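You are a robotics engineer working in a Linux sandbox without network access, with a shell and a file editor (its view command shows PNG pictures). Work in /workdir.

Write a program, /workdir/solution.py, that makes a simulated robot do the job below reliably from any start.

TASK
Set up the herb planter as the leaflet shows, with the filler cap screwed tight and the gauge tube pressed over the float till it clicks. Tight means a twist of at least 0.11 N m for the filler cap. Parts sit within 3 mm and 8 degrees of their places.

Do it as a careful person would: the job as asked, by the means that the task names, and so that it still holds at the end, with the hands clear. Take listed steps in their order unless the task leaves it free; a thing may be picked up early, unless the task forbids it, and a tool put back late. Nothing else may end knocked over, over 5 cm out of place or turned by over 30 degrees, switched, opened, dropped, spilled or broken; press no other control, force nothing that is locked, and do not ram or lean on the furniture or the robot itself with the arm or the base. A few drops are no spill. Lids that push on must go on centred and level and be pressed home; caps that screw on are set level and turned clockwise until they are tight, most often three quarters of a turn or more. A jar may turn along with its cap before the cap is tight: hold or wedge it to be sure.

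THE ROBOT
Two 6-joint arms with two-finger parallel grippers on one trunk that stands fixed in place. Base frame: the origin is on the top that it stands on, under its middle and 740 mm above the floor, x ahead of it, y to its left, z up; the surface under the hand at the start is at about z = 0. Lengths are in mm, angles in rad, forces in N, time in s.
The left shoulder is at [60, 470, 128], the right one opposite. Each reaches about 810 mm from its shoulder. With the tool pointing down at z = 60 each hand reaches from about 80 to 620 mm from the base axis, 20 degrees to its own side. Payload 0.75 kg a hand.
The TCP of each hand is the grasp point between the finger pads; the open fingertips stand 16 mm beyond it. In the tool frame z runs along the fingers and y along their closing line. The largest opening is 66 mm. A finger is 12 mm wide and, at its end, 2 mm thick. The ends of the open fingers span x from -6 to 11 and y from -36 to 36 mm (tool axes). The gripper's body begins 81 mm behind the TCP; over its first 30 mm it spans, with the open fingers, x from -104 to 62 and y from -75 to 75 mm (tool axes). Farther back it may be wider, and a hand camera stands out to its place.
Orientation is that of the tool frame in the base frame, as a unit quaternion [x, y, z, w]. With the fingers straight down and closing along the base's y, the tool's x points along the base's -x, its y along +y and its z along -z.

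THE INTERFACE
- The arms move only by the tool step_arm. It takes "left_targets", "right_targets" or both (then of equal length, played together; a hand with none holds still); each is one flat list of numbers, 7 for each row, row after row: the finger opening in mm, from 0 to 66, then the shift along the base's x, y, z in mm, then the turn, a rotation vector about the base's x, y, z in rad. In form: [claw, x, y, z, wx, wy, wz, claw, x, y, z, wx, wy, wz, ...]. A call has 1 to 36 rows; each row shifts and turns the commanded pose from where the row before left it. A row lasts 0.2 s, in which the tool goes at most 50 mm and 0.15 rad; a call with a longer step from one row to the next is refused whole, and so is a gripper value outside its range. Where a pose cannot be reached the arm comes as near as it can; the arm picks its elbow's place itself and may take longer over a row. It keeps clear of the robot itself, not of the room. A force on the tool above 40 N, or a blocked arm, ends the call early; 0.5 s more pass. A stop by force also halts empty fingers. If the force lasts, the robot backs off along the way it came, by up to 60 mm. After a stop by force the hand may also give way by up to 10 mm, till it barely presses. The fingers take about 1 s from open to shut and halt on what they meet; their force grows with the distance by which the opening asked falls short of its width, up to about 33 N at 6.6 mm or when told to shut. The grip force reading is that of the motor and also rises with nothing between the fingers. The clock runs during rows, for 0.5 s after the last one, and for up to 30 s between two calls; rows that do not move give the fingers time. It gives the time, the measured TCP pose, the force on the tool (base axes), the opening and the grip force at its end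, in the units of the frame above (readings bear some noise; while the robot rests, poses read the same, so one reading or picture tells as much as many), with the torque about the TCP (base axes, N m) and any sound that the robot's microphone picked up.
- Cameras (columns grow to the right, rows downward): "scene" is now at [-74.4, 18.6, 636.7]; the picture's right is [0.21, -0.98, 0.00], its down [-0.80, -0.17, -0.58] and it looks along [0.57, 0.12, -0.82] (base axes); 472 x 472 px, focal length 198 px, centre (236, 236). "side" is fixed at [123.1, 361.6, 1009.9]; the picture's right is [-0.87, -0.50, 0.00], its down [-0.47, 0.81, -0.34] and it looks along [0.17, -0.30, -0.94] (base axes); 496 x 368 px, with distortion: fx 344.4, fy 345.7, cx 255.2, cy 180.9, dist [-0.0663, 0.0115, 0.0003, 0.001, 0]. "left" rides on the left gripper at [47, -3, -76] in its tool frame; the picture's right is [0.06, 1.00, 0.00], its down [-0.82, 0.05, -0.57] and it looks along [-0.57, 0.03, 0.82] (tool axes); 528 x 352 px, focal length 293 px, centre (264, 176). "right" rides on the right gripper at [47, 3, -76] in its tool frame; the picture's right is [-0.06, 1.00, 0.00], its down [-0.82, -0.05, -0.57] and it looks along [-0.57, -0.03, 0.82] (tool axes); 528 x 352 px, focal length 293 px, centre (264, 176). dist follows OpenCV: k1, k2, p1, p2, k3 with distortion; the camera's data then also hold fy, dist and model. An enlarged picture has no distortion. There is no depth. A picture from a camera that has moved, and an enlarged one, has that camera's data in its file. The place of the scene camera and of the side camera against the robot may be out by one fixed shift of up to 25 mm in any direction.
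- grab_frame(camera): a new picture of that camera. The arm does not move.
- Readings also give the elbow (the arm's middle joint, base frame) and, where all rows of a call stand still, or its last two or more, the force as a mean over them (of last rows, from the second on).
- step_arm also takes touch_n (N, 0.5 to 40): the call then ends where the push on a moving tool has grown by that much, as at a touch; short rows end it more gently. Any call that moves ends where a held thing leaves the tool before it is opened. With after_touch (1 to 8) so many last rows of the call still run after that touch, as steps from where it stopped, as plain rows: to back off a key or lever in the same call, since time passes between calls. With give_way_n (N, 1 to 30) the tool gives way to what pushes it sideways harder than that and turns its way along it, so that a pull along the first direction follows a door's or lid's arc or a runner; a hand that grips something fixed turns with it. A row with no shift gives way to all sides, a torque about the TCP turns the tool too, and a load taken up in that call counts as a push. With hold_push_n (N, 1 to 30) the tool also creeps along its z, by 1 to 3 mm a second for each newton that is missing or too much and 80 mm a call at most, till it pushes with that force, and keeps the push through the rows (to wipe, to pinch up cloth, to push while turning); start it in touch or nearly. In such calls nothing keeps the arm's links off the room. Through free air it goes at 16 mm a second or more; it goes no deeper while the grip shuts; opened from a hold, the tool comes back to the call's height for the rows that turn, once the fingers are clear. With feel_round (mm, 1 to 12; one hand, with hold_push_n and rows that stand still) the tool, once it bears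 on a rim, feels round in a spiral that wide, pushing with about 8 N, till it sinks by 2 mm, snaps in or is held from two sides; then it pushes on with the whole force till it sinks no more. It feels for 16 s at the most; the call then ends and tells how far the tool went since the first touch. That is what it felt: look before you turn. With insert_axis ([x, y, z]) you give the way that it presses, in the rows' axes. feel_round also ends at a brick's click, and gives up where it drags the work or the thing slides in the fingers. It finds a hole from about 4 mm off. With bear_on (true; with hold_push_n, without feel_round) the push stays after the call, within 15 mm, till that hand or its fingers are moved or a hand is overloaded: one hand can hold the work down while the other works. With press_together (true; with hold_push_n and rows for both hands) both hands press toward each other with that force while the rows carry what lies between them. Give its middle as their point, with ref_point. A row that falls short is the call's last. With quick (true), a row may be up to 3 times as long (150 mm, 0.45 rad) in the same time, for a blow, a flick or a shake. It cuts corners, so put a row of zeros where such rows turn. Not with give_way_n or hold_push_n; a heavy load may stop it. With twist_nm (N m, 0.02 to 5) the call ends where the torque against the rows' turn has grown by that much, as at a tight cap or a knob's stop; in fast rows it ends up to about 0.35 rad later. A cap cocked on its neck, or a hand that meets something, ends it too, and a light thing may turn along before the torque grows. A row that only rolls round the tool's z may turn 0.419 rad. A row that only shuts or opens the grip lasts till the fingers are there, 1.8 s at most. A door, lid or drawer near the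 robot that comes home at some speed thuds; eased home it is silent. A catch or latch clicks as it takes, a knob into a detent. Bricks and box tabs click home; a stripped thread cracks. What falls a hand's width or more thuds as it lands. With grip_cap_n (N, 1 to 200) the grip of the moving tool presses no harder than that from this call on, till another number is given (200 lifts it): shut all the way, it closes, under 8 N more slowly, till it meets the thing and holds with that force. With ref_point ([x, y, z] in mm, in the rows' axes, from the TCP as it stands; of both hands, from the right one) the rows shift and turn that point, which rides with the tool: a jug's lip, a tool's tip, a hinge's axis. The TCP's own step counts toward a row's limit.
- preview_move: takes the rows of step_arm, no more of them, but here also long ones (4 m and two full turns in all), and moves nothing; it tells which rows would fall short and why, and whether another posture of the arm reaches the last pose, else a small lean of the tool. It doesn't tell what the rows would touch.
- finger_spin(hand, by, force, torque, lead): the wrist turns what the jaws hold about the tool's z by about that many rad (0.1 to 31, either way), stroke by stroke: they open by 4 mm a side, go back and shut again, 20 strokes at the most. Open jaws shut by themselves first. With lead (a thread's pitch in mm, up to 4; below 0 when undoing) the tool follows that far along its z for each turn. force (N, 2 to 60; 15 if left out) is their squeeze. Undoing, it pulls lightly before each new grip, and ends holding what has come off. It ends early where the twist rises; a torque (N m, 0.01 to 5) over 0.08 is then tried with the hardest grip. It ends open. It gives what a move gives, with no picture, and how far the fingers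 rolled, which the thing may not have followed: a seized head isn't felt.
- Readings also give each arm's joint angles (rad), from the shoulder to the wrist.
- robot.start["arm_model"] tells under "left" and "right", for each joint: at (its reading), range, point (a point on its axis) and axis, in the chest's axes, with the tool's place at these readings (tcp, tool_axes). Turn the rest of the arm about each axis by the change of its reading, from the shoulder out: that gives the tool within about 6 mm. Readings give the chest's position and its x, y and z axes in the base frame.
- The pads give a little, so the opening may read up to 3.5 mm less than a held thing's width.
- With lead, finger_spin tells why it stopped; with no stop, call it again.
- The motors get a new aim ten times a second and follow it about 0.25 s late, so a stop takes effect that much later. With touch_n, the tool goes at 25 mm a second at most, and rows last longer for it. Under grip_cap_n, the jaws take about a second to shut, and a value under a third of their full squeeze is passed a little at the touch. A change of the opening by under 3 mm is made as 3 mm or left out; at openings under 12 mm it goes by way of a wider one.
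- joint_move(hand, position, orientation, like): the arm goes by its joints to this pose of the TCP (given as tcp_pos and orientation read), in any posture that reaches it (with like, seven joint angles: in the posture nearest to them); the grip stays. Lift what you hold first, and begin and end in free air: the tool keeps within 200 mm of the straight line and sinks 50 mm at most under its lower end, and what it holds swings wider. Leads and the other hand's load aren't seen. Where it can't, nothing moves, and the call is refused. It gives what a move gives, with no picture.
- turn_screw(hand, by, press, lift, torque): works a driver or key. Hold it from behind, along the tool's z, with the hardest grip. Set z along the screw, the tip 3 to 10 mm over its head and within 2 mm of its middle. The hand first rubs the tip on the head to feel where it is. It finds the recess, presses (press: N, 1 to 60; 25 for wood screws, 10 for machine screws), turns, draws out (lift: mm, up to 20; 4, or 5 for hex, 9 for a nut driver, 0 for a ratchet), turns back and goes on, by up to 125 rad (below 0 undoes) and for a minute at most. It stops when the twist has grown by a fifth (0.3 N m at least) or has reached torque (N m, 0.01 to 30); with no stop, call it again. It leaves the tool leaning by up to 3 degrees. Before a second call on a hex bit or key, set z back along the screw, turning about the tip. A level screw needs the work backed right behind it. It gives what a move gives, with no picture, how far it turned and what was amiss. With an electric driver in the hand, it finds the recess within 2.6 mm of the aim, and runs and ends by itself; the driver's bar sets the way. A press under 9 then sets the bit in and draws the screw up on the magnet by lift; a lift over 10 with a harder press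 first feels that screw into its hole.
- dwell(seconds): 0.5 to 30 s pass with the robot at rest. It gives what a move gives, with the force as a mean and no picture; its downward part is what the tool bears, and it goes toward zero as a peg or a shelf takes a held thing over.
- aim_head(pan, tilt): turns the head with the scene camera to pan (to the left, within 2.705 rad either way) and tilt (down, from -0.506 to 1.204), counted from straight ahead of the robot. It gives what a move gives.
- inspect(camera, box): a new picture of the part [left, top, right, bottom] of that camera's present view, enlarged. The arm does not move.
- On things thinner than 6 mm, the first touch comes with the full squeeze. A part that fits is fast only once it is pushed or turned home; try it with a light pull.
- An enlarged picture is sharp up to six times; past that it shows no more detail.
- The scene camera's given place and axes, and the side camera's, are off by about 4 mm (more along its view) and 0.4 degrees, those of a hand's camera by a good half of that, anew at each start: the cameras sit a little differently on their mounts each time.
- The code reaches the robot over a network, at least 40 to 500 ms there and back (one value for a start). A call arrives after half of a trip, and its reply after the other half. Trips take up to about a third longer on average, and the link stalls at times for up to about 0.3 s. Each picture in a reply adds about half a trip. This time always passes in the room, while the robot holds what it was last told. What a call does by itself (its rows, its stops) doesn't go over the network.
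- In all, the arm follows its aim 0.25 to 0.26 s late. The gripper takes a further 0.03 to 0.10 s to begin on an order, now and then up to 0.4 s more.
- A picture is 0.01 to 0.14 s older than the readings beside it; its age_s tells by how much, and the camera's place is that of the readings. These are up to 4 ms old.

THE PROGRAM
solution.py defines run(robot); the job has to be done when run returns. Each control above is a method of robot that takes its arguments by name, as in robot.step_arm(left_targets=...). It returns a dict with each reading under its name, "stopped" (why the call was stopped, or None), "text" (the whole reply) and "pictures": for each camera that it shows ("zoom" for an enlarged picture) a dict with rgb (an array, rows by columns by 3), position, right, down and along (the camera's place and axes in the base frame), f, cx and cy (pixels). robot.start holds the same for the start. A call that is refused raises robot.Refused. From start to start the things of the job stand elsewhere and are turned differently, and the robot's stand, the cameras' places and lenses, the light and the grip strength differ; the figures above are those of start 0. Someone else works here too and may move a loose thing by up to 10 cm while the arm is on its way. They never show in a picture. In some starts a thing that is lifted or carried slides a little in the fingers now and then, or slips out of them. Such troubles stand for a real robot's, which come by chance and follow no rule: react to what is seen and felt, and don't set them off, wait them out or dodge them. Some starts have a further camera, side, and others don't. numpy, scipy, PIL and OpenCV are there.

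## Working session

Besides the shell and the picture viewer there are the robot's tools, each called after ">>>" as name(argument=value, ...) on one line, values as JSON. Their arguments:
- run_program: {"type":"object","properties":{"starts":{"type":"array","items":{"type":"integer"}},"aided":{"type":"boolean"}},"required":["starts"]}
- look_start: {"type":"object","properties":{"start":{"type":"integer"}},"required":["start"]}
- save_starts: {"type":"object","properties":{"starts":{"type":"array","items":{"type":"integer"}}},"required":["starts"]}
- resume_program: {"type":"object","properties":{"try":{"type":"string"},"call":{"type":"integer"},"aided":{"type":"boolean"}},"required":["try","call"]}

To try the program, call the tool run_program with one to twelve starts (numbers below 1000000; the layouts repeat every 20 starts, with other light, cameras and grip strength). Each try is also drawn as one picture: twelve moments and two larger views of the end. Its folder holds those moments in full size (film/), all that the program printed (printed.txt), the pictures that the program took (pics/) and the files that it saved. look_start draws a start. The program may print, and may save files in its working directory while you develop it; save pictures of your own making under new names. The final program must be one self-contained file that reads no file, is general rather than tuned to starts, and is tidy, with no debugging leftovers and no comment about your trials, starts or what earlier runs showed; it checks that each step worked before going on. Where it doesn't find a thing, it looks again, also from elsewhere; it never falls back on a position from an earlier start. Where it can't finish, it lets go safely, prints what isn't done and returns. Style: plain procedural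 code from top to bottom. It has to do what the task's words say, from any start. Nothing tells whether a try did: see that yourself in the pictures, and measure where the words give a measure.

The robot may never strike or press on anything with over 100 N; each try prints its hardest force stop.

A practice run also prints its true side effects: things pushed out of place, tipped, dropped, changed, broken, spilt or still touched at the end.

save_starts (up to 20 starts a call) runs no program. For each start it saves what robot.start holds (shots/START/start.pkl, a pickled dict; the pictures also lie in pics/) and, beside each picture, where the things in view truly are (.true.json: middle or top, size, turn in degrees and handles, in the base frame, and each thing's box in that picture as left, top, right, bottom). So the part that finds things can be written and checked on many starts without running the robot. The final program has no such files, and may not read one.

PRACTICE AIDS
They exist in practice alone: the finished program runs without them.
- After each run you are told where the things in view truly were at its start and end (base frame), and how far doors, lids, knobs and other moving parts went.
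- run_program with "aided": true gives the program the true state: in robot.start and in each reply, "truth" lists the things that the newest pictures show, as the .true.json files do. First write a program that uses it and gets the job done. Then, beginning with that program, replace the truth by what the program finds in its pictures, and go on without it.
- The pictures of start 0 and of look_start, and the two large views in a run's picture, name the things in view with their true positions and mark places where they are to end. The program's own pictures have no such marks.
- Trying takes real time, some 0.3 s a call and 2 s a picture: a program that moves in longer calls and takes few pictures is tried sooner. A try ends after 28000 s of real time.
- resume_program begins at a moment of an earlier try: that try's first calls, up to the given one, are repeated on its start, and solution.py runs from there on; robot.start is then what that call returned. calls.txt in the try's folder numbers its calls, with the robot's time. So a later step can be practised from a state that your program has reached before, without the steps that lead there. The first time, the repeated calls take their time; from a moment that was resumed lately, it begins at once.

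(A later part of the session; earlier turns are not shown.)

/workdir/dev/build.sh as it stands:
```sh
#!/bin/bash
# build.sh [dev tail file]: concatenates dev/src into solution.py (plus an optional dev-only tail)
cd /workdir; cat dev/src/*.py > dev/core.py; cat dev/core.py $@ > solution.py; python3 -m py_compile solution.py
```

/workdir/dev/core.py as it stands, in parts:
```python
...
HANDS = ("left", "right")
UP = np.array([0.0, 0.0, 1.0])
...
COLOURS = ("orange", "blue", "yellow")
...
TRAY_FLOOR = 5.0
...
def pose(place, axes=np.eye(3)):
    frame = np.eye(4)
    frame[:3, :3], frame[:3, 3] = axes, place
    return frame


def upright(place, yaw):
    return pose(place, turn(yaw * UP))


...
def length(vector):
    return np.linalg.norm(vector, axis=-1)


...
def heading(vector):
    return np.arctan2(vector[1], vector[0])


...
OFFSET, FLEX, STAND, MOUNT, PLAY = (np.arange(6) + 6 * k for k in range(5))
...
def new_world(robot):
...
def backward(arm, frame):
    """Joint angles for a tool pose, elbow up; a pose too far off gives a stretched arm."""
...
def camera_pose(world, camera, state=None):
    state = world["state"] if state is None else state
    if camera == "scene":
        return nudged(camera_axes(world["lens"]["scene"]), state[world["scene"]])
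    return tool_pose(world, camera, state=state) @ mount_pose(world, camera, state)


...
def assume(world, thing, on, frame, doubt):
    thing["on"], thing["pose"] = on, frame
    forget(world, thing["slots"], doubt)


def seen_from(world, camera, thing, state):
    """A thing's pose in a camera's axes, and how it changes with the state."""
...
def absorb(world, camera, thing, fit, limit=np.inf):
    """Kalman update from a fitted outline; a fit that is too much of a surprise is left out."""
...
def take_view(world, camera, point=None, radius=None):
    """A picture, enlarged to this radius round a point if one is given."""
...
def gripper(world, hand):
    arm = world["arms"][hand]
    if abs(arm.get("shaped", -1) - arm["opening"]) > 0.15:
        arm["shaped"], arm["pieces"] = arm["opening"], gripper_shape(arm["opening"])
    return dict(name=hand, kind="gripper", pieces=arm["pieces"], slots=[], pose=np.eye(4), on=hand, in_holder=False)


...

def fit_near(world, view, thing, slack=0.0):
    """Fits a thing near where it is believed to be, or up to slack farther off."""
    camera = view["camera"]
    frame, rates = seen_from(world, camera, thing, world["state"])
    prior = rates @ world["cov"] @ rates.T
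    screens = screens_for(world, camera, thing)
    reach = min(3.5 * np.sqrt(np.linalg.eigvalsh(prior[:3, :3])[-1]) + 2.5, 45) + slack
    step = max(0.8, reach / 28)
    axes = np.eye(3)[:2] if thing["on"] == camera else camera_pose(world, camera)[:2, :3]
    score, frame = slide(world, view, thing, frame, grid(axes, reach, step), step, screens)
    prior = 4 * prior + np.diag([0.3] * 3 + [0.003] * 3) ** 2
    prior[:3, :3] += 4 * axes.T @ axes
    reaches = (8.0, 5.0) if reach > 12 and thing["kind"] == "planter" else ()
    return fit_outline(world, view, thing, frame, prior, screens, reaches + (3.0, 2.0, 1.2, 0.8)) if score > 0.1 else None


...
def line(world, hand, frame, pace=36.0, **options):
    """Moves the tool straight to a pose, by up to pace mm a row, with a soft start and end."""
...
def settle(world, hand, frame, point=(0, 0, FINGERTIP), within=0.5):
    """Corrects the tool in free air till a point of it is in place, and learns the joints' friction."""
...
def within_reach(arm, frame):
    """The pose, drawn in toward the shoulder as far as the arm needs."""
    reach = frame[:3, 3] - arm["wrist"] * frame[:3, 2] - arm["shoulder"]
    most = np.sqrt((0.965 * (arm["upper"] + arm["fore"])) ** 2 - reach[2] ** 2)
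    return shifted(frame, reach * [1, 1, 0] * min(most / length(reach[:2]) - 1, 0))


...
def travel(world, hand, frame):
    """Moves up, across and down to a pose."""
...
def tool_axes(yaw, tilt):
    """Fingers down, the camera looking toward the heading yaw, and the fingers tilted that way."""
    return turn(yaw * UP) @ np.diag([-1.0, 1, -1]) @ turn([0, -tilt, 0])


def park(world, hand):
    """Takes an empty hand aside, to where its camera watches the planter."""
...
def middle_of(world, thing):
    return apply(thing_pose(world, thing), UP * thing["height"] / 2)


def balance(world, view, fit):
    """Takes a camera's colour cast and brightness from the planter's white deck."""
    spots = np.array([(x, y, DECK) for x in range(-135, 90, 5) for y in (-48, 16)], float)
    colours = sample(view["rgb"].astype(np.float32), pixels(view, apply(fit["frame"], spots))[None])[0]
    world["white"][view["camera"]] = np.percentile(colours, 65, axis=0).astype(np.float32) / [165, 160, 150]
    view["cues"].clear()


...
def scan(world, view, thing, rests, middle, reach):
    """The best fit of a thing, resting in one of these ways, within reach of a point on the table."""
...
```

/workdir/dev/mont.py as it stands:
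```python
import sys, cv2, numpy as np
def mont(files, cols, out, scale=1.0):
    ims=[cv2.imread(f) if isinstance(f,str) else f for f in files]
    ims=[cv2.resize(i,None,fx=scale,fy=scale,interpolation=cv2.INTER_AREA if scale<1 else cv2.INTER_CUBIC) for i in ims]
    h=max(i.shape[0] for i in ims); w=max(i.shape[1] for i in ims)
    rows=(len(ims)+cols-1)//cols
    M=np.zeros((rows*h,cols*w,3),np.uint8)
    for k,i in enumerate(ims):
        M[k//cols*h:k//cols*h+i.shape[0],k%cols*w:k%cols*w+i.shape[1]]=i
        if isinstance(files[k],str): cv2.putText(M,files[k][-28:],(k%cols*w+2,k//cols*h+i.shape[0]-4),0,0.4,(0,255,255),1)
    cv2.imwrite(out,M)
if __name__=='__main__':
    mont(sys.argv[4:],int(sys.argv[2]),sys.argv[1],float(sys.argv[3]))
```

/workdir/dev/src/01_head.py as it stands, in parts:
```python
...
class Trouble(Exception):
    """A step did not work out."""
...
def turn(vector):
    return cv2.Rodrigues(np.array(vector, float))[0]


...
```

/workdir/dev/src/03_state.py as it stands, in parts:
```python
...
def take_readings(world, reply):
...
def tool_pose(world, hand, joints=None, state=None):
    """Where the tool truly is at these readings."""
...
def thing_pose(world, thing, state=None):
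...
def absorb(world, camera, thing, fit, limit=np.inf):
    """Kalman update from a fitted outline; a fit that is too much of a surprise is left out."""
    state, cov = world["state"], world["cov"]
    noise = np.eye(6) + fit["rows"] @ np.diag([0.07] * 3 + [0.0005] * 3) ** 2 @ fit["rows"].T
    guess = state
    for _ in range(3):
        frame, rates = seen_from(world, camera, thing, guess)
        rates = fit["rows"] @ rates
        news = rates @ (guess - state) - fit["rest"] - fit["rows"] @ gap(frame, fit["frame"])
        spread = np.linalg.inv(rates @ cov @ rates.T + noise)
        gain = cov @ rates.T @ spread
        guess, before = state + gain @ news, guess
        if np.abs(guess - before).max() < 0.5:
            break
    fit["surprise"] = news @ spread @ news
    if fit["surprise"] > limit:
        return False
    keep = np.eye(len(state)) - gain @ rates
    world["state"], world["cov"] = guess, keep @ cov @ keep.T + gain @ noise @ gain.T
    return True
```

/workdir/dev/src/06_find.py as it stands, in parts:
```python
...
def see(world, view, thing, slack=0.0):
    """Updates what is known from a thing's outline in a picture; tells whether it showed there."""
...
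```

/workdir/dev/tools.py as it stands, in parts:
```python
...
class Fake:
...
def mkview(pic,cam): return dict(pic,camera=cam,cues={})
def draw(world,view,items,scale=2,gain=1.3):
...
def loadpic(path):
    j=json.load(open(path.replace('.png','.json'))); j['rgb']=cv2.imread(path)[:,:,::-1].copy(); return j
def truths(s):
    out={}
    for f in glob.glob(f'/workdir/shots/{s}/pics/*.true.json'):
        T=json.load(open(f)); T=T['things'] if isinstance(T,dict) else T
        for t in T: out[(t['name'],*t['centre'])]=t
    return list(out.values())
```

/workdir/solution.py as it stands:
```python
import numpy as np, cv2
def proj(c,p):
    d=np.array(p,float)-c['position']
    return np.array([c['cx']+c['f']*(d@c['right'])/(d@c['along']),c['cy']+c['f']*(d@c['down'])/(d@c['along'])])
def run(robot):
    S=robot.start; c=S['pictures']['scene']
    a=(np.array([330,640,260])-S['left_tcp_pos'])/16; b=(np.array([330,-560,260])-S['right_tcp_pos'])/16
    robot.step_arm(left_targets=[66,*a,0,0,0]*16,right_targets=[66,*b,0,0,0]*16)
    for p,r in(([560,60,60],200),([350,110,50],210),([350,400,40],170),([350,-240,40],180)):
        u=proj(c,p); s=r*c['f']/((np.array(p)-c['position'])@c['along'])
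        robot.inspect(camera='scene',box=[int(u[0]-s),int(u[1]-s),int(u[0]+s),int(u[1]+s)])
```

```bash
cd /workdir && cat >> dev/src/06_find.py <<'E'
def find(world, thing, tiles, level):
    """Searches pictures, each given with the middle and reach of its area, for a standing thing."""
    thing["pose"], thing["on"] = None, None
    yaws = {"planter": range(0, 360, 9), "leaflet": range(-12, 13, 4), "marker": range(-120, -59, 15)}
    rests = [upright(level * UP, np.radians(yaw)) for yaw in yaws.get(thing["kind"], [0])]
    fits = [(scan(world, view, thing, rests, middle, reach), view) for view, middle, reach in tiles]
    fit, view = max(fits, key=lambda pair: pair[0]["support"] * pair[0]["count"] if pair[0] else 0)
    if fit is None:
        return False
    frame = camera_pose(world, view["camera"]) @ fit["frame"]
    sure = 0.1 if thing["kind"] == "planter" else 3.0 if thing["kind"] == "leaflet" else 1.0
    assume(world, thing, None, upright([*frame[:2, 3], level], heading(frame[:3, 0])),
           [30, 30, sure, 0.01 * sure, 0.01 * sure, 0.1 * (thing["kind"] in yaws)])
    if thing["kind"] == "planter" and view["camera"] not in world["white"]:
        balance(world, view, fit)
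    return absorb(world, view["camera"], thing, fit)


E
cat dev/src/*.py > dev/core.py
cat >> dev/tools.py <<'E'
def errs(w,T):
    out=[]
    for n,t in w['things'].items():
        if t['pose'] is None: out.append(n+' MISSING'); continue
        c=[x for x in T if x['name'].endswith(t['kind']) and (n.split()[0] not in COLOURS or n.split()[0] in x['name'])]
        if c:
            m=middle_of(w,t); x=min(c,key=lambda x:length(m-x['centre'])); out.append('%s %s'%(n,(m-x['centre']).round().astype(int)))
    return '; '.join(out)
def overlay(w,v,scale=1,gain=1.3):
    return draw(w,v,[(t,seen_from(w,v['camera'],t,w['state'])[0]) for t in w['things'].values() if t['pose'] is not None],scale,gain)
E
cat > dev/a.py <<'E'
from tools import *
import time
ims=[]
oscan=core.scan
def sc(w,v,t,*a):
    f=oscan(w,v,t,*a); print('   ',t['name'],f and (round(f['support'],2),f['count']),end=''); return f
core.scan=sc
for s in (2,3,7,13,18,19):
    S=pickle.load(open(f'shots/{s}/start.pkl','rb')); w=new_world(Fake(S))
    for h,y in zip(HANDS,(640,-560)): w['arms'][h]['joints']=backward(w['arms'][h],pose([330,y,260],tool_axes(0,0)))
    V=[mkview(loadpic(f'runs/008_start{s}/pics/00{k}_zoom.png'),'scene') for k in (3,4,5)]; full=mkview(S['pictures']['scene'],'scene')
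    t0=time.time(); T=w['things']
    find(w,T['planter'],[(V[0],np.array([350,100]),190)],0); t1=time.time()
    find(w,T['leaflet'],[(full,np.array([550,100]),190)],0)
    for n,t in list(T.items())[2:]: find(w,t,[(V[1],np.array([350,400]),145),(V[2],np.array([350,-240]),145)],5)
    print('\n',s,round(t1-t0,1),round(time.time()-t1,1),w['white'],errs(w,truths(s)))
    if s in(2,7,18): ims+=[overlay(w,v) for v in V+[full]]
mont(ims,4,'/tmp/m.png')
E
rm -f /tmp/m.png; python3 dev/a.py 2>&1 | sed 's/np.float64//g;s/np.int64//g'
```

```text
    planter ((0.93), (441))    leaflet None    cap None    cap ((0.86), (72))    float None    float ((0.77), (49))    tube None    tube None    orange pot ((0.83), (111))    orange pot None    orange marker ((0.66), (68))    orange marker None    cloche 1 None    cloche 1 ((0.79), (114))    blue pot ((0.83), (112))    blue pot None    blue marker ((0.77), (83))    blue marker None    cloche 2 None    cloche 2 ((0.78), (113))    yellow pot ((0.86), (116))    yellow pot None    yellow marker ((0.69), (73))    yellow marker None    cloche 3 None    cloche 3 ((0.7), (99))
 2 1.5 4.6 {'scene': array([1.05, 1.05, 1.01])} planter [ -1 -13   0]; leaflet MISSING; cap [ -3 -14   0]; float [ -1 -15   0]; tube MISSING; orange pot [  0 -13   0]; orange marker [ -1 -12   0]; cloche 1 [ -2 -15   0]; blue pot [  0 -13   0]; blue marker [ -1 -13   0]; cloche 2 [ -1 -15  -1]; yellow pot [  0 -14   0]; yellow marker [  0 -14   0]; cloche 3 [ -2 -14   1]
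    planter ((0.99), (470))    leaflet None    cap None    cap ((0.9), (76))    float None    float ((0.81), (52))    tube None    tube None    orange pot ((0.79), (106))    orange pot None    orange marker ((0.68), (69))    orange marker None    cloche 1 None    cloche 1 ((0.77), (110))    blue pot ((0.8), (107))    blue pot None    blue marker ((0.73), (78))    blue marker None    cloche 2 None    cloche 2 ((0.75), (108))    yellow pot ((0.76), (102))    yellow pot None    yellow marker ((0.68), (71))    yellow marker None    cloche 3 None    cloche 3 ((0.72), (103))
 3 1.3 4.6 {'scene': array([0.94, 0.88, 0.84])} planter [10  1  0]; leaflet MISSING; cap [11  2  0]; float [11  1  0]; tube MISSING; orange pot [11  2  0]; orange marker [ 7 -2  0]; cloche 1 [11  1  0]; blue pot [11  1 -1]; blue marker [10  1  0]; cloche 2 [11  2  0]; yellow pot [11  2  0]; yellow marker [ 7 -1  0]; cloche 3 [12  1 -1]
    planter ((0.99), (469))    leaflet ((0.61), (125))    cap None    cap ((0.93), (78))    float None    float ((0.73), (47))    tube None    tube None    orange pot ((0.83), (112))    orange pot None    orange marker ((0.67), (71))    orange marker None    cloche 1 None    cloche 1 ((0.78), (113))    blue pot ((0.86), (116))    blue pot None    blue marker ((0.7), (76))    blue marker None    cloche 2 None    cloche 2 ((0.76), (110))    yellow pot ((0.79), (106))    yellow pot None    yellow marker ((0.74), (79))    yellow marker None    cloche 3 None    cloche 3 ((0.75), (107))
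 7 1.3 4.7 {'scene': array([1.01, 1.01, 0.96])} planter [10 -8  0]; leaflet [-81 -10   2]; cap [ 8 -7  0]; float [ 9 -8  0]; tube MISSING; orange pot [13 -7  0]; orange marker [11 -7  0]; cloche 1 [ 9 -8  0]; blue pot [12 -8  1]; blue marker [13 -8  0]; cloche 2 [10 -8  0]; yellow pot [12 -8  1]; yellow marker [12 -8  0]; cloche 3 [ 9 -8  0]
    planter ((0.95), (453))    leaflet ((0.58), (112))    cap None    cap ((0.85), (71))    float None    float None    tube None    tube None    orange pot ((0.82), (110))    orange pot None    orange marker ((0.66), (69))    orange marker None    cloche 1 None    cloche 1 ((0.72), (103))    blue pot ((0.77), (104))    blue pot None    blue marker ((0.74), (79))    blue marker None    cloche 2 None    cloche 2 ((0.7), (101))    yellow pot ((0.72), (97))    yellow pot None    yellow marker ((0.67), (70))    yellow marker None    cloche 3 None    cloche 3 ((0.57), (81))
 13 1.3 4.6 {'scene': array([1.04, 1.01, 0.99])} planter [-9 -4  0]; cap [-10  -3   0]; float MISSING; tube MISSING; orange pot [-8 -3  0]; orange marker [-9 -2  0]; cloche 1 [-10  -3   0]; blue pot [-8 -3  1]; blue marker [-7 -4  0]; cloche 2 [-10  -3   0]; yellow pot [-7 -3  0]; yellow marker [-10  -5   0]; cloche 3 [-9 -2  0]
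    planter ((0.97), (348))    leaflet None    cap None    cap ((0.88), (74))    float None    float ((0.7), (45))    tube None    tube None    orange pot ((0.87), (117))    orange pot None    orange marker ((0.73), (76))    orange marker None    cloche 1 None    cloche 1 ((0.8), (115))    blue pot ((0.89), (120))    blue pot None    blue marker ((0.69), (74))    blue marker None    cloche 2 None    cloche 2 ((0.76), (110))    yellow pot ((0.81), (110))    yellow pot None    yellow marker ((0.69), (73))    yellow marker None    cloche 3 None    cloche 3 ((0.72), (104))
 18 1.3 4.5 {'scene': array([1.06, 1.04, 0.98])} planter [0 8 0]; leaflet MISSING; cap [1 8 0]; float [2 9 0]; tube MISSING; orange pot [0 8 1]; orange marker [0 7 0]; cloche 1 [1 9 0]; blue pot [0 7 1]; blue marker [-1  8  0]; cloche 2 [2 8 0]; yellow pot [0 8 2]; yellow marker [-1  7  0]; cloche 3 [1 8 1]
    planter ((0.97), (461))    leaflet None    cap None    cap ((0.88), (74))    float None    float ((0.64), (41))    tube None    tube None    orange pot ((0.81), (109))    orange pot None    orange marker ((0.67), (68))    orange marker None    cloche 1 None    cloche 1 ((0.74), (106))    blue pot ((0.77), (103))    blue pot None    blue marker ((0.68), (72))    blue marker None    cloche 2 None    cloche 2 ((0.72), (104))    yellow pot ((0.78), (105))    yellow pot None    yellow marker ((0.69), (72))    yellow marker None    cloche 3 None    cloche 3 ((0.63), (89))
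 19 1.4 4.6 {'scene': array([0.99, 1.02, 1.03])} planter [ -2 -10   0]; leaflet MISSING; cap [-4 -9  0]; float [ -4 -10   0]; tube MISSING; orange pot [  0 -10   0]; orange marker [ -2 -12   0]; cloche 1 [ -2 -10  -1]; blue pot [  0 -10   0]; blue marker [ -3 -12   0]; cloche 2 [ -3 -10   0]; yellow pot [  1 -10   0]; yellow marker [ -3 -12   0]; cloche 3 [ -3 -10   0]
```

View /tmp/m.png

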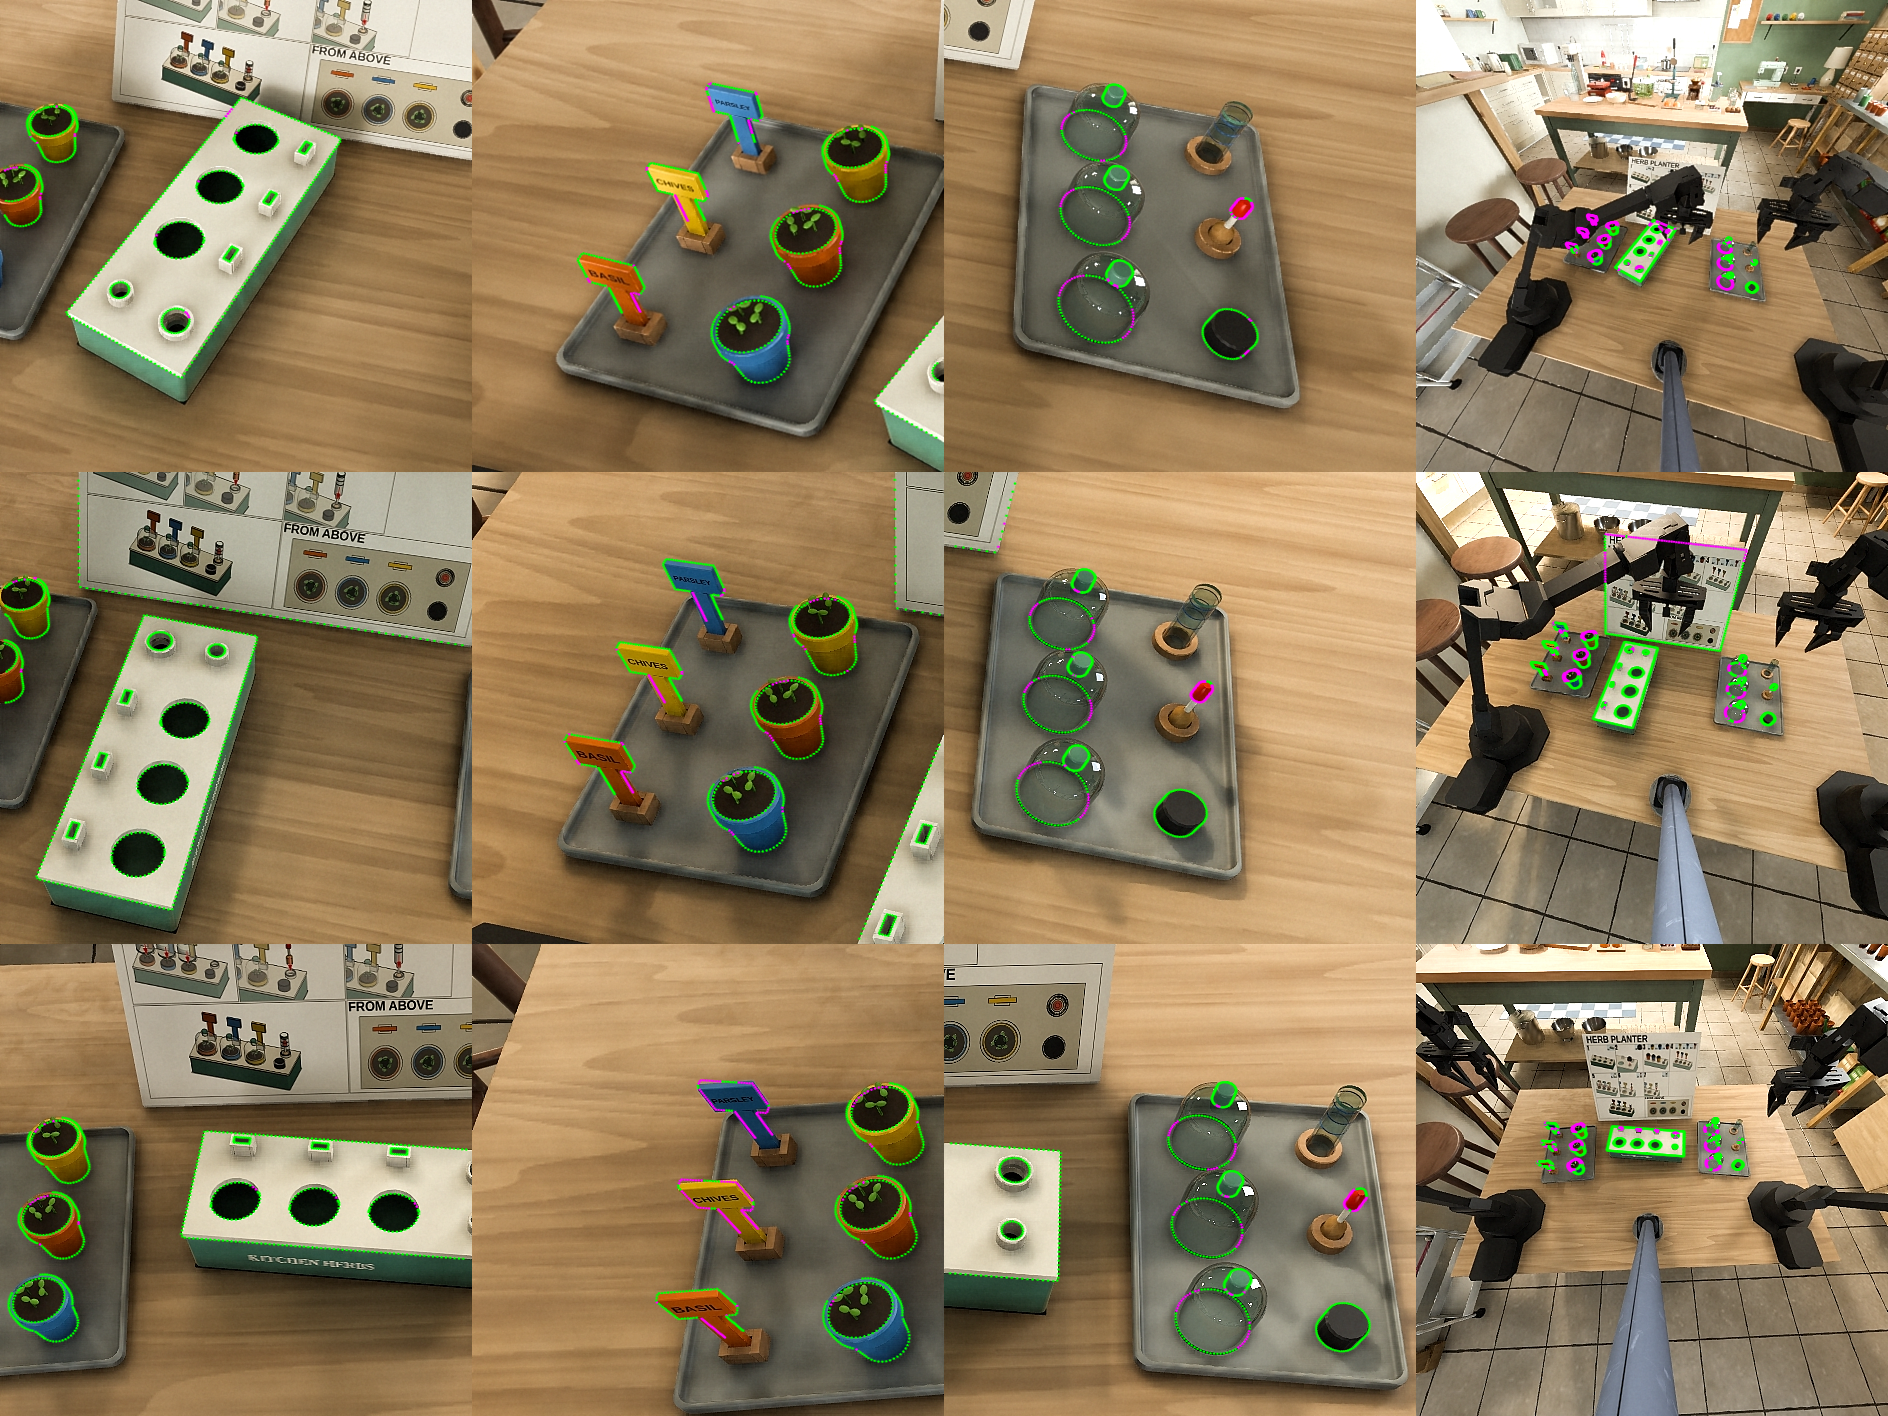

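```bash
cd /workdir && cat >> dev/src/06_find.py <<'E'
def scene_tiles(world, middles, reach):
    return [(take_view(world, "scene", [*middle[:2], 35], 1.3 * reach), np.array(middle), reach) for middle in middles]


def survey(world):
    """Finds the planter, the leaflet and the parts with the scene camera."""
    things = world["things"]
    for hand in HANDS:
        park(world, hand)
    if not find(world, things["planter"], scene_tiles(world, [(350, 80)], 260), 0):
        raise Trouble("the planter is not to be seen")
    middle = thing_pose(world, things["planter"])[:2, 3]
    see(world, take_view(world, "scene", middle_of(world, things["planter"]), 170), things["planter"])
    find(world, things["leaflet"], [(take_view(world, "scene", [580, middle[1], 130], 380), [550, middle[1]], 190)], 0)
    tiles = scene_tiles(world, [(350, middle[1] + side) for side in (-420, -260, 240, 400)], 148)
    for thing in things.values():
        if "hold" in thing:
            find(world, thing, tiles, TRAY_FLOOR)


def sight_pose(world, hand, eye, point, roll):
    """The tool pose that puts the hand's camera at eye, with the point in front of the fingertips."""
    ray = (point - eye) / length(point - eye)
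    axes = turn(roll * ray) @ tool_axes(heading(ray), np.arccos(-ray[2]) - 0.3)
    return within_reach(world["arms"][hand], pose(eye - axes @ world["arms"][hand]["mount"][:3, 3], axes))


def look_about(world, hand):
    """Fits the fingers and all that stands in the hand's whole picture."""
    view = take_view(world, hand)
    seen = see(world, view, world["things"]["planter"], 0 if hand in world["white"] else 50)
    if hand in world["white"]:
        see(world, view, gripper(world, hand))
        for thing in world["things"].values():
            if "hold" in thing and thing["pose"] is not None and length(middle_of(world, thing) - tool_pose(world, hand)[:3, 3]) < 330:
                seen |= see(world, view, thing)
    return seen


def calibrate(world, hand):
    """Learns an arm's errors by looking at the planter and the parts from several postures."""
    shoulder = world["arms"][hand]["shoulder"]
    planter = middle_of(world, world["things"]["planter"])
    parts = [middle_of(world, thing) for thing in world["things"].values() if "hold" in thing and thing["pose"] is not None]
    tray = np.mean(sorted(parts + [planter], key=lambda place: length(place - shoulder))[:5], 0)
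    look_about(world, hand)
    for point, short, height, roll in ((planter, 260, 360, 0), (planter, 130, 330, 1.3), (planter, 190, 300, -1.3),
                                       (tray, 60, 310, -1.3), (tray, 100, 290, 0), (tray, 30, 310, 1.3)):
        inward = (shoulder - point)[:2]
        eye = np.append(point[:2] + inward / length(inward) * max(short, length(inward) - 500), height)
        line(world, hand, sight_pose(world, hand, eye, point, roll))
        look_about(world, hand)
    park(world, hand)
    look_about(world, hand)


E
cat > dev/log.py <<'E'


# ---- dev only: logging
import pickle, traceback
class Logger:
    def __init__(s, robot):
        s.robot, s.start, s.Refused, s.log = robot, robot.start, robot.Refused, []
    def __getattr__(s, name):
        def call(**k):
            try:
                r = getattr(s.robot, name)(**k)
            except s.robot.Refused as e:
                s.log.append((name, k, str(e))); raise
            s.log.append((name, k, dict(r, pictures={c: {a: b for a, b in p.items() if a != "rgb"} for c, p in r.get("pictures", {}).items()})))
            return r
        return call
job = run
def run(robot):
    L = Logger(robot)
    try:
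        job(L)
    except Exception:
        print(traceback.format_exc())
    pickle.dump(dict(start=robot.start, log=L.log), open("log.pkl", "wb"))
E
cat > dev/t1.py <<'E'
def run(robot):
    world = new_world(robot); T = world["things"]
    survey(world)
    for t in robot.grab_frame(camera="scene")["truth"]:
        for k in ("tube", "float"):
            if t["name"].endswith(k) and T[k]["pose"] is None:
                assume(world, T[k], None, upright([*t["centre"][:2], 5], 0), [2, 2, .3, .005, .005, 0])
    for hand in HANDS:
        calibrate(world, hand)
    for hand, names in (("left", ["orange pot", "yellow marker"]), ("right", ["cap", "float", "tube", "cloche 1"])):
        sh = world["arms"][hand]["shoulder"]
        for name in names:
            th = T[name]
            for dh, ang, dist in ((-1.5, 0.9, 270), (0, .45, 190), (1.5, .7, 230)) + (((2.6, .45, 220),) if th["kind"] == "marker" else ()):
                p = middle_of(world, th); h = heading(p - sh) + dh
                eye = p - dist * np.array([np.cos(h) * np.sin(ang), np.sin(h) * np.sin(ang), -np.cos(ang)])
                try:
                    f = sight_pose(world, hand, eye, p, 0)
                    travel(world, hand, f); settle(world, hand, f)
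                except Trouble as e:
                    print(name, dh, e); continue
                look_about(world, hand)
                see(world, take_view(world, hand, middle_of(world, th), th["height"] / 2 + 18), th)
        park(world, hand)
E
cat >> dev/tools.py <<'E'
class End(BaseException): pass
class Replay:
    class Refused(Exception): pass
    def __init__(s,d):
        D=pickle.load(open(d+'/log.pkl','rb')); s.start,s.log,s.d,s.n=D['start'],D['log'],d,0
        s.files=[f for f in sorted(glob.glob(d+'/pics/*.png'),key=lambda f:int(f.split('/')[-1].split('_')[0])) if '/000_' not in f]; s.truth={}
    def __getattr__(s,name):
        def call(**k):
            if s.n>=len(s.log) or s.log[s.n][0]!=name: raise End(f'diverged at {s.n} {name} of {len(s.log)}')
            r=s.log[s.n][2]; s.n+=1
            if isinstance(r,str): raise s.Refused(r)
            r=dict(r,pictures={c:dict(p,file=s.files[0],rgb=cv2.imread(s.files.pop(0))[:,:,::-1].copy()) for c,p in r['pictures'].items()})
            if r.get('truth'): s.truth=r['truth']
            return r
        return call
E
dev/build.sh dev/t1.py dev/log.py
```

```text
(no output)
```

>>> run_program(starts=[2,13,19], aided=true)

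```text
start 2: the program ran to its end; ended at 235 s after 161 calls; force stops 0; side effects: none; picture: runs/009_start2/film.png
truly, at the start (base frame, mm): herb planter middle [363.0, 149.0, 35.0], turned 163.0 degrees; orange basil pot middle [364.0, 344.0, 35.0], turned -93.0 degrees; orange basil marker middle [284.0, 444.0, 45.0], turned -93.0 degrees; small cloche middle [467.0, -176.0, 37.0], turned -91.0 degrees; blue parsley pot middle [279.0, 349.0, 35.0], turned -93.0 degrees; blue parsley marker middle [454.0, 435.0, 45.0], turned -93.0 degrees; small cloche middle [382.0, -174.0, 37.0], turned -91.0 degrees; yellow chives pot middle [449.0, 340.0, 35.0], turned -93.0 degrees; yellow chives marker middle [369.0, 439.0, 45.0], turned -93.0 degrees; small cloche middle [297.0, -172.0, 37.0], turned -91.0 degrees; red-tipped float middle [380.0, -269.0, 35.0], turned -91.0 degrees; gauge tube middle [465.0, -271.0, 38.0], turned -91.0 degrees; filler cap middle [295.0, -267.0, 13.0], turned -91.0 degrees; grey parts tray middle [381.0, -214.0, 8.0], turned -91.0 degrees; planter leaflet middle [630.0, 100.0, 133.0], turned -90.0 degrees; grey parts tray middle [366.0, 384.0, 10.0], turned -93.0 degrees
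truly, at the end (base frame, mm): herb planter middle [363.0, 149.0, 35.0], turned 163.0 degrees; orange basil pot middle [364.0, 344.0, 35.0], turned -93.0 degrees; orange basil marker middle [284.0, 444.0, 45.0], turned -93.0 degrees; small cloche middle [467.0, -176.0, 37.0], turned -91.0 degrees; blue parsley pot middle [279.0, 349.0, 35.0], turned -93.0 degrees; blue parsley marker middle [454.0, 435.0, 45.0], turned -93.0 degrees; small cloche middle [382.0, -174.0, 37.0], turned -91.0 degrees; yellow chives pot middle [449.0, 340.0, 35.0], turned -93.0 degrees; yellow chives marker middle [369.0, 439.0, 45.0], turned -93.0 degrees; small cloche middle [297.0, -172.0, 37.0], turned -91.0 degrees; red-tipped float middle [380.0, -269.0, 35.0], turned -91.0 degrees; gauge tube middle [465.0, -271.0, 38.0], turned -91.0 degrees; filler cap middle [295.0, -267.0, 13.0], turned -91.0 degrees; grey parts tray middle [381.0, -214.0, 8.0], turned -91.0 degrees; grey parts tray middle [366.0, 384.0, 10.0], turned -93.0 degrees

start 13: the program ran to its end; ended at 277 s after 161 calls; force stops 0; side effects: none; picture: runs/009_start13/film.png
truly, at the start (base frame, mm): herb planter middle [345.0, 120.0, 35.0], turned 10.0 degrees; orange basil pot middle [370.0, 335.0, 35.0], turned -92.0 degrees; orange basil marker middle [287.0, 432.0, 45.0], turned -92.0 degrees; small cloche middle [451.0, -217.0, 37.0], turned -84.0 degrees; blue parsley pot middle [285.0, 337.0, 35.0], turned -92.0 degrees; blue parsley marker middle [457.0, 428.0, 45.0], turned -92.0 degrees; small cloche middle [366.0, -225.0, 37.0], turned -84.0 degrees; yellow chives pot middle [455.0, 333.0, 35.0], turned -92.0 degrees; yellow chives marker middle [372.0, 430.0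, 45.0], turned -92.0 degrees; small cloche middle [281.0, -234.0, 37.0], turned -84.0 degrees; red-tipped float middle [375.0, -320.0, 35.0], turned -84.0 degrees; gauge tube middle [460.0, -311.0, 38.0], turned -84.0 degrees; filler cap middle [291.0, -328.0, 13.0], turned -84.0 degrees; grey parts tray middle [370.0, -265.0, 8.0], turned -84.0 degrees; grey parts tray middle [371.0, 375.0, 10.0], turned -92.0 degrees
truly, at the end (base frame, mm): herb planter middle [345.0, 120.0, 35.0], turned 10.0 degrees; orange basil pot middle [370.0, 335.0, 35.0], turned -92.0 degrees; orange basil marker middle [287.0, 432.0, 45.0], turned -92.0 degrees; small cloche middle [451.0, -217.0, 37.0], turned -84.0 degrees; blue parsley pot middle [285.0, 337.0, 35.0], turned -92.0 degrees; blue parsley marker middle [457.0, 428.0, 45.0], turned -92.0 degrees; small cloche middle [366.0, -225.0, 37.0], turned -84.0 degrees; yellow chives pot middle [455.0, 333.0, 35.0], turned -92.0 degrees; yellow chives marker middle [372.0, 430.0, 45.0], turned -92.0 degrees; small cloche middle [281.0, -234.0, 37.0], turned -84.0 degrees; red-tipped float middle [375.0, -320.0, 35.0], turned -84.0 degrees; gauge tube middle [460.0, -311.0, 38.0], turned -84.0 degrees; filler cap middle [291.0, -328.0, 13.0], turned -84.0 degrees; grey parts tray middle [370.0, -265.0, 8.0], turned -84.0 degrees; grey parts tray middle [371.0, 375.0, 10.0], turned -92.0 degrees

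start 19: the program ran to its end; ended at 276 s after 173 calls; force stops 0; side effects: none; picture: runs/009_start19/film.png
truly, at the start (base frame, mm): herb planter middle [426.0, 94.0, 35.0], turned 80.0 degrees; orange basil pot middle [363.0, 372.0, 35.0], turned -95.0 degrees; orange basil marker middle [286.0, 473.0, 45.0], turned -95.0 degrees; small cloche middle [451.0, -156.0, 37.0], turned -91.0 degrees; blue parsley pot middle [278.0, 379.0, 35.0], turned -95.0 degrees; blue parsley marker middle [455.0, 459.0, 45.0], turned -95.0 degrees; small cloche middle [366.0, -154.0, 37.0], turned -91.0 degrees; yellow chives pot middle [447.0, 364.0, 35.0], turned -95.0 degrees; yellow chives marker middle [371.0, 466.0, 45.0], turned -95.0 degrees; small cloche middle [281.0, -153.0, 37.0], turned -91.0 degrees; red-tipped float middle [365.0, -249.0, 35.0], turned -91.0 degrees; gauge tube middle [450.0, -251.0, 38.0], turned -91.0 degrees; filler cap middle [280.0, -248.0, 13.0], turned -91.0 degrees; grey parts tray middle [366.0, -194.0, 8.0], turned -91.0 degrees; grey parts tray middle [366.0, 411.0, 10.0], turned -95.0 degrees
truly, at the end (base frame, mm): herb planter middle [426.0, 94.0, 35.0], turned 80.0 degrees; orange basil pot middle [363.0, 372.0, 35.0], turned -95.0 degrees; orange basil marker middle [286.0, 473.0, 45.0], turned -95.0 degrees; small cloche middle [451.0, -156.0, 37.0], turned -91.0 degrees; blue parsley pot middle [278.0, 379.0, 35.0], turned -95.0 degrees; blue parsley marker middle [455.0, 459.0, 45.0], turned -95.0 degrees; small cloche middle [366.0, -154.0, 37.0], turned -91.0 degrees; yellow chives pot middle [447.0, 364.0, 35.0], turned -95.0 degrees; yellow chives marker middle [371.0, 466.0, 45.0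], turned -95.0 degrees; small cloche middle [281.0, -153.0, 37.0], turned -91.0 degrees; red-tipped float middle [365.0, -249.0, 35.0], turned -91.0 degrees; gauge tube middle [450.0, -251.0, 38.0], turned -91.0 degrees; filler cap middle [280.0, -248.0, 13.0], turned -91.0 degrees; grey parts tray middle [366.0, 411.0, 10.0], turned -95.0 degrees; grey parts tray middle [366.0, -194.0, 8.0], turned -91.0 degrees
```

```bash
cd /workdir && cat runs/009_start*/printed.txt; cat >> dev/tools.py <<'E'
def replay(d,src=None,quiet=False,rng=(0,1e9)):
    """re-runs a try's program on its log; returns ns, world, records (one per see)"""
    import copy
    code=open(src or d+'/solution.py').read().split('# ---- dev only: logging')[0]; ns={}; exec(code,ns); R=Replay(d); recs=[]; W=[]
    on=lambda: not quiet and rng[0]<=R.n<=rng[1]
    ofit,osee,onew=ns['fit_near'],ns['see'],ns['new_world']; fits=[]; last=[None]
    def new_world(r): W.append(onew(r)); return W[0]
    def fit_near(*a,**k): fits.append(ofit(*a,**k)); return fits[-1]
    def see(w,v,t,*a,**k):
        fits.clear(); c=v['camera']; f0=ns['seen_from'](w,c,t,w['state'])[0]; ok=osee(w,v,t,*a,**k); f1=ns['seen_from'](w,c,t,w['state'])[0]
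        snap=dict(w,state=w['state'].copy(),cov=None,white=dict(w['white']),things={n:dict(x) for n,x in w['things'].items()},arms={n:dict(x) for n,x in w['arms'].items()})
        recs.append(dict(n=R.n,world=snap,view=dict(v,cues={}),thing=dict(t),frame=f1,before=f0,ok=ok,fit=fits[-1] if fits else None,truth=R.truth))
        if on():
            if last[0]!=v['file']: print('\n%d %s:'%(R.n,c),end=''); last[0]=v['file']
            print(' %s%s %s %.1fmm |'%('' if ok else 'NO ',t['name'].replace(' marker','M').replace(' pot','P'),'/'.join('-' if f is None else '%.2f s%.0f'%(f['support'],f.get('surprise',-1)) for f in fits),length(f1[:3,3]-f0[:3,3])),end='')
        return ok
    ns.update(new_world=new_world,fit_near=fit_near,see=see,print=lambda *a,**k: on() and print('\n%d>>'%R.n,*a,end=''))
    try: ns['run'](R)
    except End as e: print('\nEND',e)
    if not quiet: print()
    return ns,W[0],recs
def recpic(r,scale=1,gain=1.3,key='frame'):
    im=draw(r['world'],r['view'],[(r['thing'],r[key])],scale,gain); r['view']['cues'].clear()
    cv2.putText(im,'%d %s %s'%(r['n'],r['view']['camera'],r['ok']),(3,15),0,.5,(0,255,255),1); return im
E
cat > dev/a.py <<'E'
from tools import *
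allr=[]
for s in (2,13,19):
    ns,w,recs=replay(f'runs/009_start{s}',quiet=s!=2,rng=(0,75)); print(errs(w,truths(s)))
    for h in HANDS: print(h,w['arms'][h]['band']*1e3,w['state'][w['arms'][h]['slots']][:12]*1e3,w['state'][w['arms'][h]['slots'][MOUNT[:3]]])
    for r in recs: r['world']['robot']=None; r['start']=s
    allr+=recs
pickle.dump(allr,open('/tmp/recs.pkl','wb'))
E
time python3 dev/a.py
```

```text
4 scene: planter 0.96 s8 1.3mm |
11 left: planter 0.68 s3 12.9mm | left 0.90 s3 2.7mm | orangeP 0.61 s12 1.0mm | orangeM 0.91 s48/0.92 s33 4.9mm | blueP 0.71 s8 1.9mm | blueM 0.68 s25 3.4mm | yellowP 0.74 s2 0.4mm | NO yellowM 0.54 s-1 0.0mm |
13 left: planter 0.93 s7 6.7mm | left 0.94 s2 0.0mm | NO orangeP - 0.0mm | NO orangeM - 0.0mm | NO blueP - 0.0mm |
15 left: planter 0.98 s3 2.3mm | left 0.95 s0 0.0mm | NO orangeP - 0.0mm | NO blueP - 0.0mm | NO yellowP - 0.0mm |
17 left: planter 0.94 s13 0.9mm | left 0.91 s0 0.0mm | NO orangeP - 0.0mm | NO orangeM - 0.0mm | blueP 0.85 s3 0.2mm | NO blueM - 0.0mm | yellowP 0.86 s7 0.5mm | NO yellowM - 0.0mm |
19 left: NO planter - 0.0mm | left 0.92 s1 0.0mm | orangeP 0.95 s3 0.5mm | orangeM 0.90 s6 0.5mm | blueP 0.89 s2 0.1mm | blueM 0.73 s8 0.4mm | yellowP 0.94 s3 0.3mm | yellowM 0.59 s12 2.1mm |
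21 left: planter 0.90 s2 0.7mm | left 0.94 s1 0.0mm | orangeP 0.95 s15 1.0mm | NO orangeM - 0.0mm | blueP 0.94 s3 0.2mm | blueM 0.72 s6 0.2mm | yellowP 0.93 s4 0.2mm | yellowM 0.56 s5 0.2mm |
23 left: planter 0.88 s3 1.2mm | left 0.77 s1 0.0mm | orangeP 0.93 s11 0.5mm | orangeM 0.80 s5 0.5mm | blueP 0.92 s4 0.1mm | blueM 0.74 s16 0.5mm | yellowP 0.95 s1 0.0mm | yellowM 0.71 s16 0.2mm |
25 left: planter 0.60 s11 2.2mm | left 0.93 s2 0.0mm | orangeP 0.77 s11 0.5mm | orangeM 0.94 s17 0.5mm | blueP 0.74 s5 0.2mm | blueM 0.75 s9 0.2mm | yellowP 0.71 s7 0.3mm | NO yellowM 0.59 s99 0.0mm |
26 right: NO planter 0.18 s-1 0.0mm |
28 right: planter 0.96 s12 28.2mm | right 0.83 s3 2.9mm | NO cloche 2 - 0.0mm | NO cloche 3 - 0.0mm |
30 right: planter 0.94 s6 1.7mm | right 0.92 s3 0.1mm | NO cloche 2 - 0.0mm | NO cloche 3 - 0.0mm |
32 right: planter 0.95 s11 2.4mm | right 0.94 s2 0.1mm | NO cloche 2 - 0.0mm | NO cloche 3 - 0.0mm |
34 right: planter 0.92 s6 1.6mm | right 0.97 s2 0.1mm | cap 0.75 s5 1.9mm | NO float 0.41 s-1 0.0mm | NO tube 0.23 s-1 0.0mm | cloche 1 0.76 s9 1.8mm | cloche 2 0.61 s2 1.3mm | cloche 3 0.59 s2 1.4mm |
36 right: planter 0.67 s1 0.7mm | right 0.96 s7 0.0mm | NO cap - 0.0mm | float 0.66 s7 0.6mm | NO tube 0.20 s-1 0.0mm | cloche 1 0.78 s16 1.0mm | cloche 2 0.71 s8 0.4mm | cloche 3 0.67 s7 0.5mm |
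38 right: NO planter - 0.0mm | right 0.96 s1 0.0mm | cap 0.61 s2 0.9mm | NO float 0.36 s-1 0.0mm | NO tube 0.16 s-1 0.0mm | NO cloche 1 0.37 s-1 0.0mm | NO cloche 2 0.51 s-1 0.0mm | NO cloche 3 - 0.0mm |
40 right: planter 0.66 s22 1.0mm | right 0.76 s4 0.0mm | NO cap - 0.0mm | NO float - 0.0mm | NO tube - 0.0mm | cloche 1 0.84 s3 0.4mm | cloche 2 0.92 s2 0.1mm | cloche 3 0.89 s1 0.1mm |
47 left: planter 0.69 s10 1.3mm | left 0.75 s4 0.0mm | orangeP 0.86 s16 0.2mm | orangeM 0.65 s13 0.7mm | blueP 0.72 s20 0.4mm | blueM 0.82 s12 0.3mm | yellowP 0.62 s14 0.4mm | NO yellowM 0.61 s61 0.0mm |
48 left: NO orangeP 0.46 s-1 0.0mm |
54 left: planter 0.83 s5 0.5mm | left 0.94 s2 0.0mm | orangeP 0.93 s20 0.8mm | NO orangeM - 0.0mm | NO blueP - 0.0mm | NO blueM - 0.0mm | yellowP 0.80 s4 0.1mm | NO yellowM 0.52 s-1 0.0mm |
55 left: orangeP 0.74 s15 0.2mm |
58 left: NO planter - 0.0mm | left 0.84 s1 0.0mm | orangeP 0.85 s23 1.2mm | NO orangeM - 0.0mm | blueP 0.75 s18 0.2mm | NO blueM 0.60 s31 0.0mm | yellowP 0.87 s9 0.4mm | yellowM 0.72 s27 1.0mm |
59 left: NO orangeP 0.58 s39 0.0mm |
62 left: planter 0.57 s2 1.5mm | NO left 0.79 s33 0.0mm | orangeP 0.72 s5 0.2mm | orangeM 0.58 s14 0.4mm | blueP 0.70 s4 0.1mm | blueM 0.68 s37/0.82 s24 1.6mm | yellowP 0.59 s4 1.7mm | NO yellowM 0.63 s94 0.0mm |
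63 left: NO yellowM 0.38 s-1 0.0mm |
70 left: NO planter - 0.0mm | left 0.88 s1 0.0mm | orangeP 0.77 s7 1.0mm | NO orangeM - 0.0mm | NO blueP - 0.0mm | blueM 0.66 s29 2.6mm | yellowP 0.81 s5 0.2mm | NO yellowM 0.51 s-1 0.0mm |
71 left: NO yellowM 0.41 s-1 0.0mm |
74 left: NO planter - 0.0mm | left 0.97 s2 0.0mm | NO orangeP - 0.0mm | orangeM 0.72 s6 0.7mm | NO blueP - 0.0mm | blueM 0.58 s10 1.5mm | NO yellowP - 0.0mm | NO yellowM 0.60 s39 0.0mm |
75 left: NO yellowM 0.70 s117/0.42 s-1 0.0mm |
planter [-1  3  0]; leaflet [-93   3   3]; cap [0 2 0]; float [-1  2 -1]; tube [0 0 0]; orange pot [-1  4  1]; orange marker [-1  4 -1]; cloche 1 [0 2 0]; blue pot [-2  3  1]; blue marker [-2  3  0]; cloche 2 [0 2 0]; yellow pot [-1  3  1]; yellow marker [-2  4 -2]; cloche 3 [0 2 0]
left [2.39 7.97 6.06 1.56 1.82 2.06] [ -1.23  -0.22 -28.87  11.66  27.18 -29.89   9.57  15.12   6.43  -6.98  32.16  42.76] [ 1.33  0.43 -1.87]
right [ 3.09 12.09  4.06  2.39  1.72  1.2 ] [-26.7   -4.86 -10.29  88.69   4.61  42.51   1.9    5.24   9.02   3.58  25.56  25.44] [0.31 0.51 0.21]
planter [-1  2  0]; cap [3 1 0]; float [3 2 0]; tube [0 0 0]; orange pot [-4  3  1]; orange marker [-5  4 -1]; cloche 1 [3 4 0]; blue pot [-4  2  1]; blue marker [-4  3 -1]; cloche 2 [3 2 0]; yellow pot [-3  4  1]; yellow marker [-4  4 -2]; cloche 3 MISSING
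left [2.72 9.8  6.72 3.29 2.49 2.41] [  7.88  14.6  -32.02   2.48  46.01  89.73   2.26  17.27   3.36 -10.97  39.41  57.12] [0.59 2.17 1.19]
right [2.66 9.77 4.63 1.37 1.51 1.42] [ 16.96  -3.87 -15.63 -19.45 -31.83  -2.49   0.94  14.37  -5.35   8.31  40.14   8.12] [-0.46  0.17  1.09]

END diverged at 84 step_arm of 173
planter [ 0 -2  0]; leaflet MISSING; cap [-2 -1  1]; float [-2 -2  0]; tube [0 0 0]; orange pot [ 0 -2  1]; orange marker [0 0 0]; cloche 1 [-1 -2  0]; blue pot [ 0 -2  1]; blue marker [ 1 -2 -1]; cloche 2 [ 0 -2  0]; yellow pot [ 1 -1  1]; yellow marker [-1 -2 -1]; cloche 3 [-1 -2  0]
left [ 2.09 10.04  5.56  3.01  4.    2.36] [-10.69  16.88 -23.06  12.7    5.11  54.39  -0.56  23.05 -43.84 -22.2   23.03  36.44] [ 0.6  -0.87 -2.56]
right [ 2.  10.   6.   2.5  3.   4. ] [-6.01 -1.52  7.74 -4.6  15.55 14.21  2.87 -3.85 -5.19  5.69 24.15  3.49] [-1.73  1.3  -2.63]
real	1m10.540s
user	1m43.172s
sys	0m2.062s
```

```bash
cd /workdir && python3 - <<'E'
s=open('dev/tools.py').read()
s=s.replace('''            if s.n>=len(s.log) or s.log[s.n][0]!=name: raise''','''            if s.n<len(s.log) and name=='step_arm' and s.log[s.n][0]!=name and s.skips<40:
                s.skips+=1; return dict(s.world['reply'],stopped=None)
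            while s.n<len(s.log) and name!='step_arm' and s.log[s.n][0]=='step_arm' and s.skips<40:
                s.skips+=1; take_readings(s.world,s.log[s.n][2]); s.n+=1
            if s.n>=len(s.log) or s.log[s.n][0]!=name: raise''').replace("s.truth={}","s.truth={}; s.skips=0").replace("W.append(onew(r)); return W[0]","W.append(onew(r)); R.world=W[0]; return W[0]").replace("    if not quiet: print()\n","    if not quiet or R.skips: print('\\nskips',R.skips)\n")
open('dev/tools.py','w').write(s)
E
cat > dev/a.py <<'E'
from tools import *
allr=[r for r in pickle.load(open('/tmp/recs.pkl','rb')) if r['start']!=19]
ns,w,recs=replay(f'runs/009_start19',quiet=True); print(errs(w,truths(19)))
for r in recs: r['world']['robot']=None; r['start']=19
allr+=recs
pickle.dump(allr,open('/tmp/recs.pkl','wb'))
Z=[r for r in allr if 'zoom' in r['view']['file'] and r['view']['camera']!='scene' and r['start']==2]
mont([recpic(r,1.3,1.3)[:,115:-115] for r in Z],5,'/tmp/m.png',0.85)
E
rm -f /tmp/m.png; time python3 dev/a.py
```

```text
skips 11
planter [-1 -1  0]; leaflet MISSING; cap [-2 -2  0]; float [-2 -2 -1]; tube [0 0 0]; orange pot [-1 -2  1]; orange marker [-1  1  0]; cloche 1 [-1 -2  0]; blue pot [-1 -1  1]; blue marker [ 0 -1  0]; cloche 2 [-1 -1  0]; yellow pot [ 1 -1  1]; yellow marker [-1  0 -1]; cloche 3 [-2 -1  0]
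real	0m26.792s
user	0m39.812s
sys	0m0.898s
```

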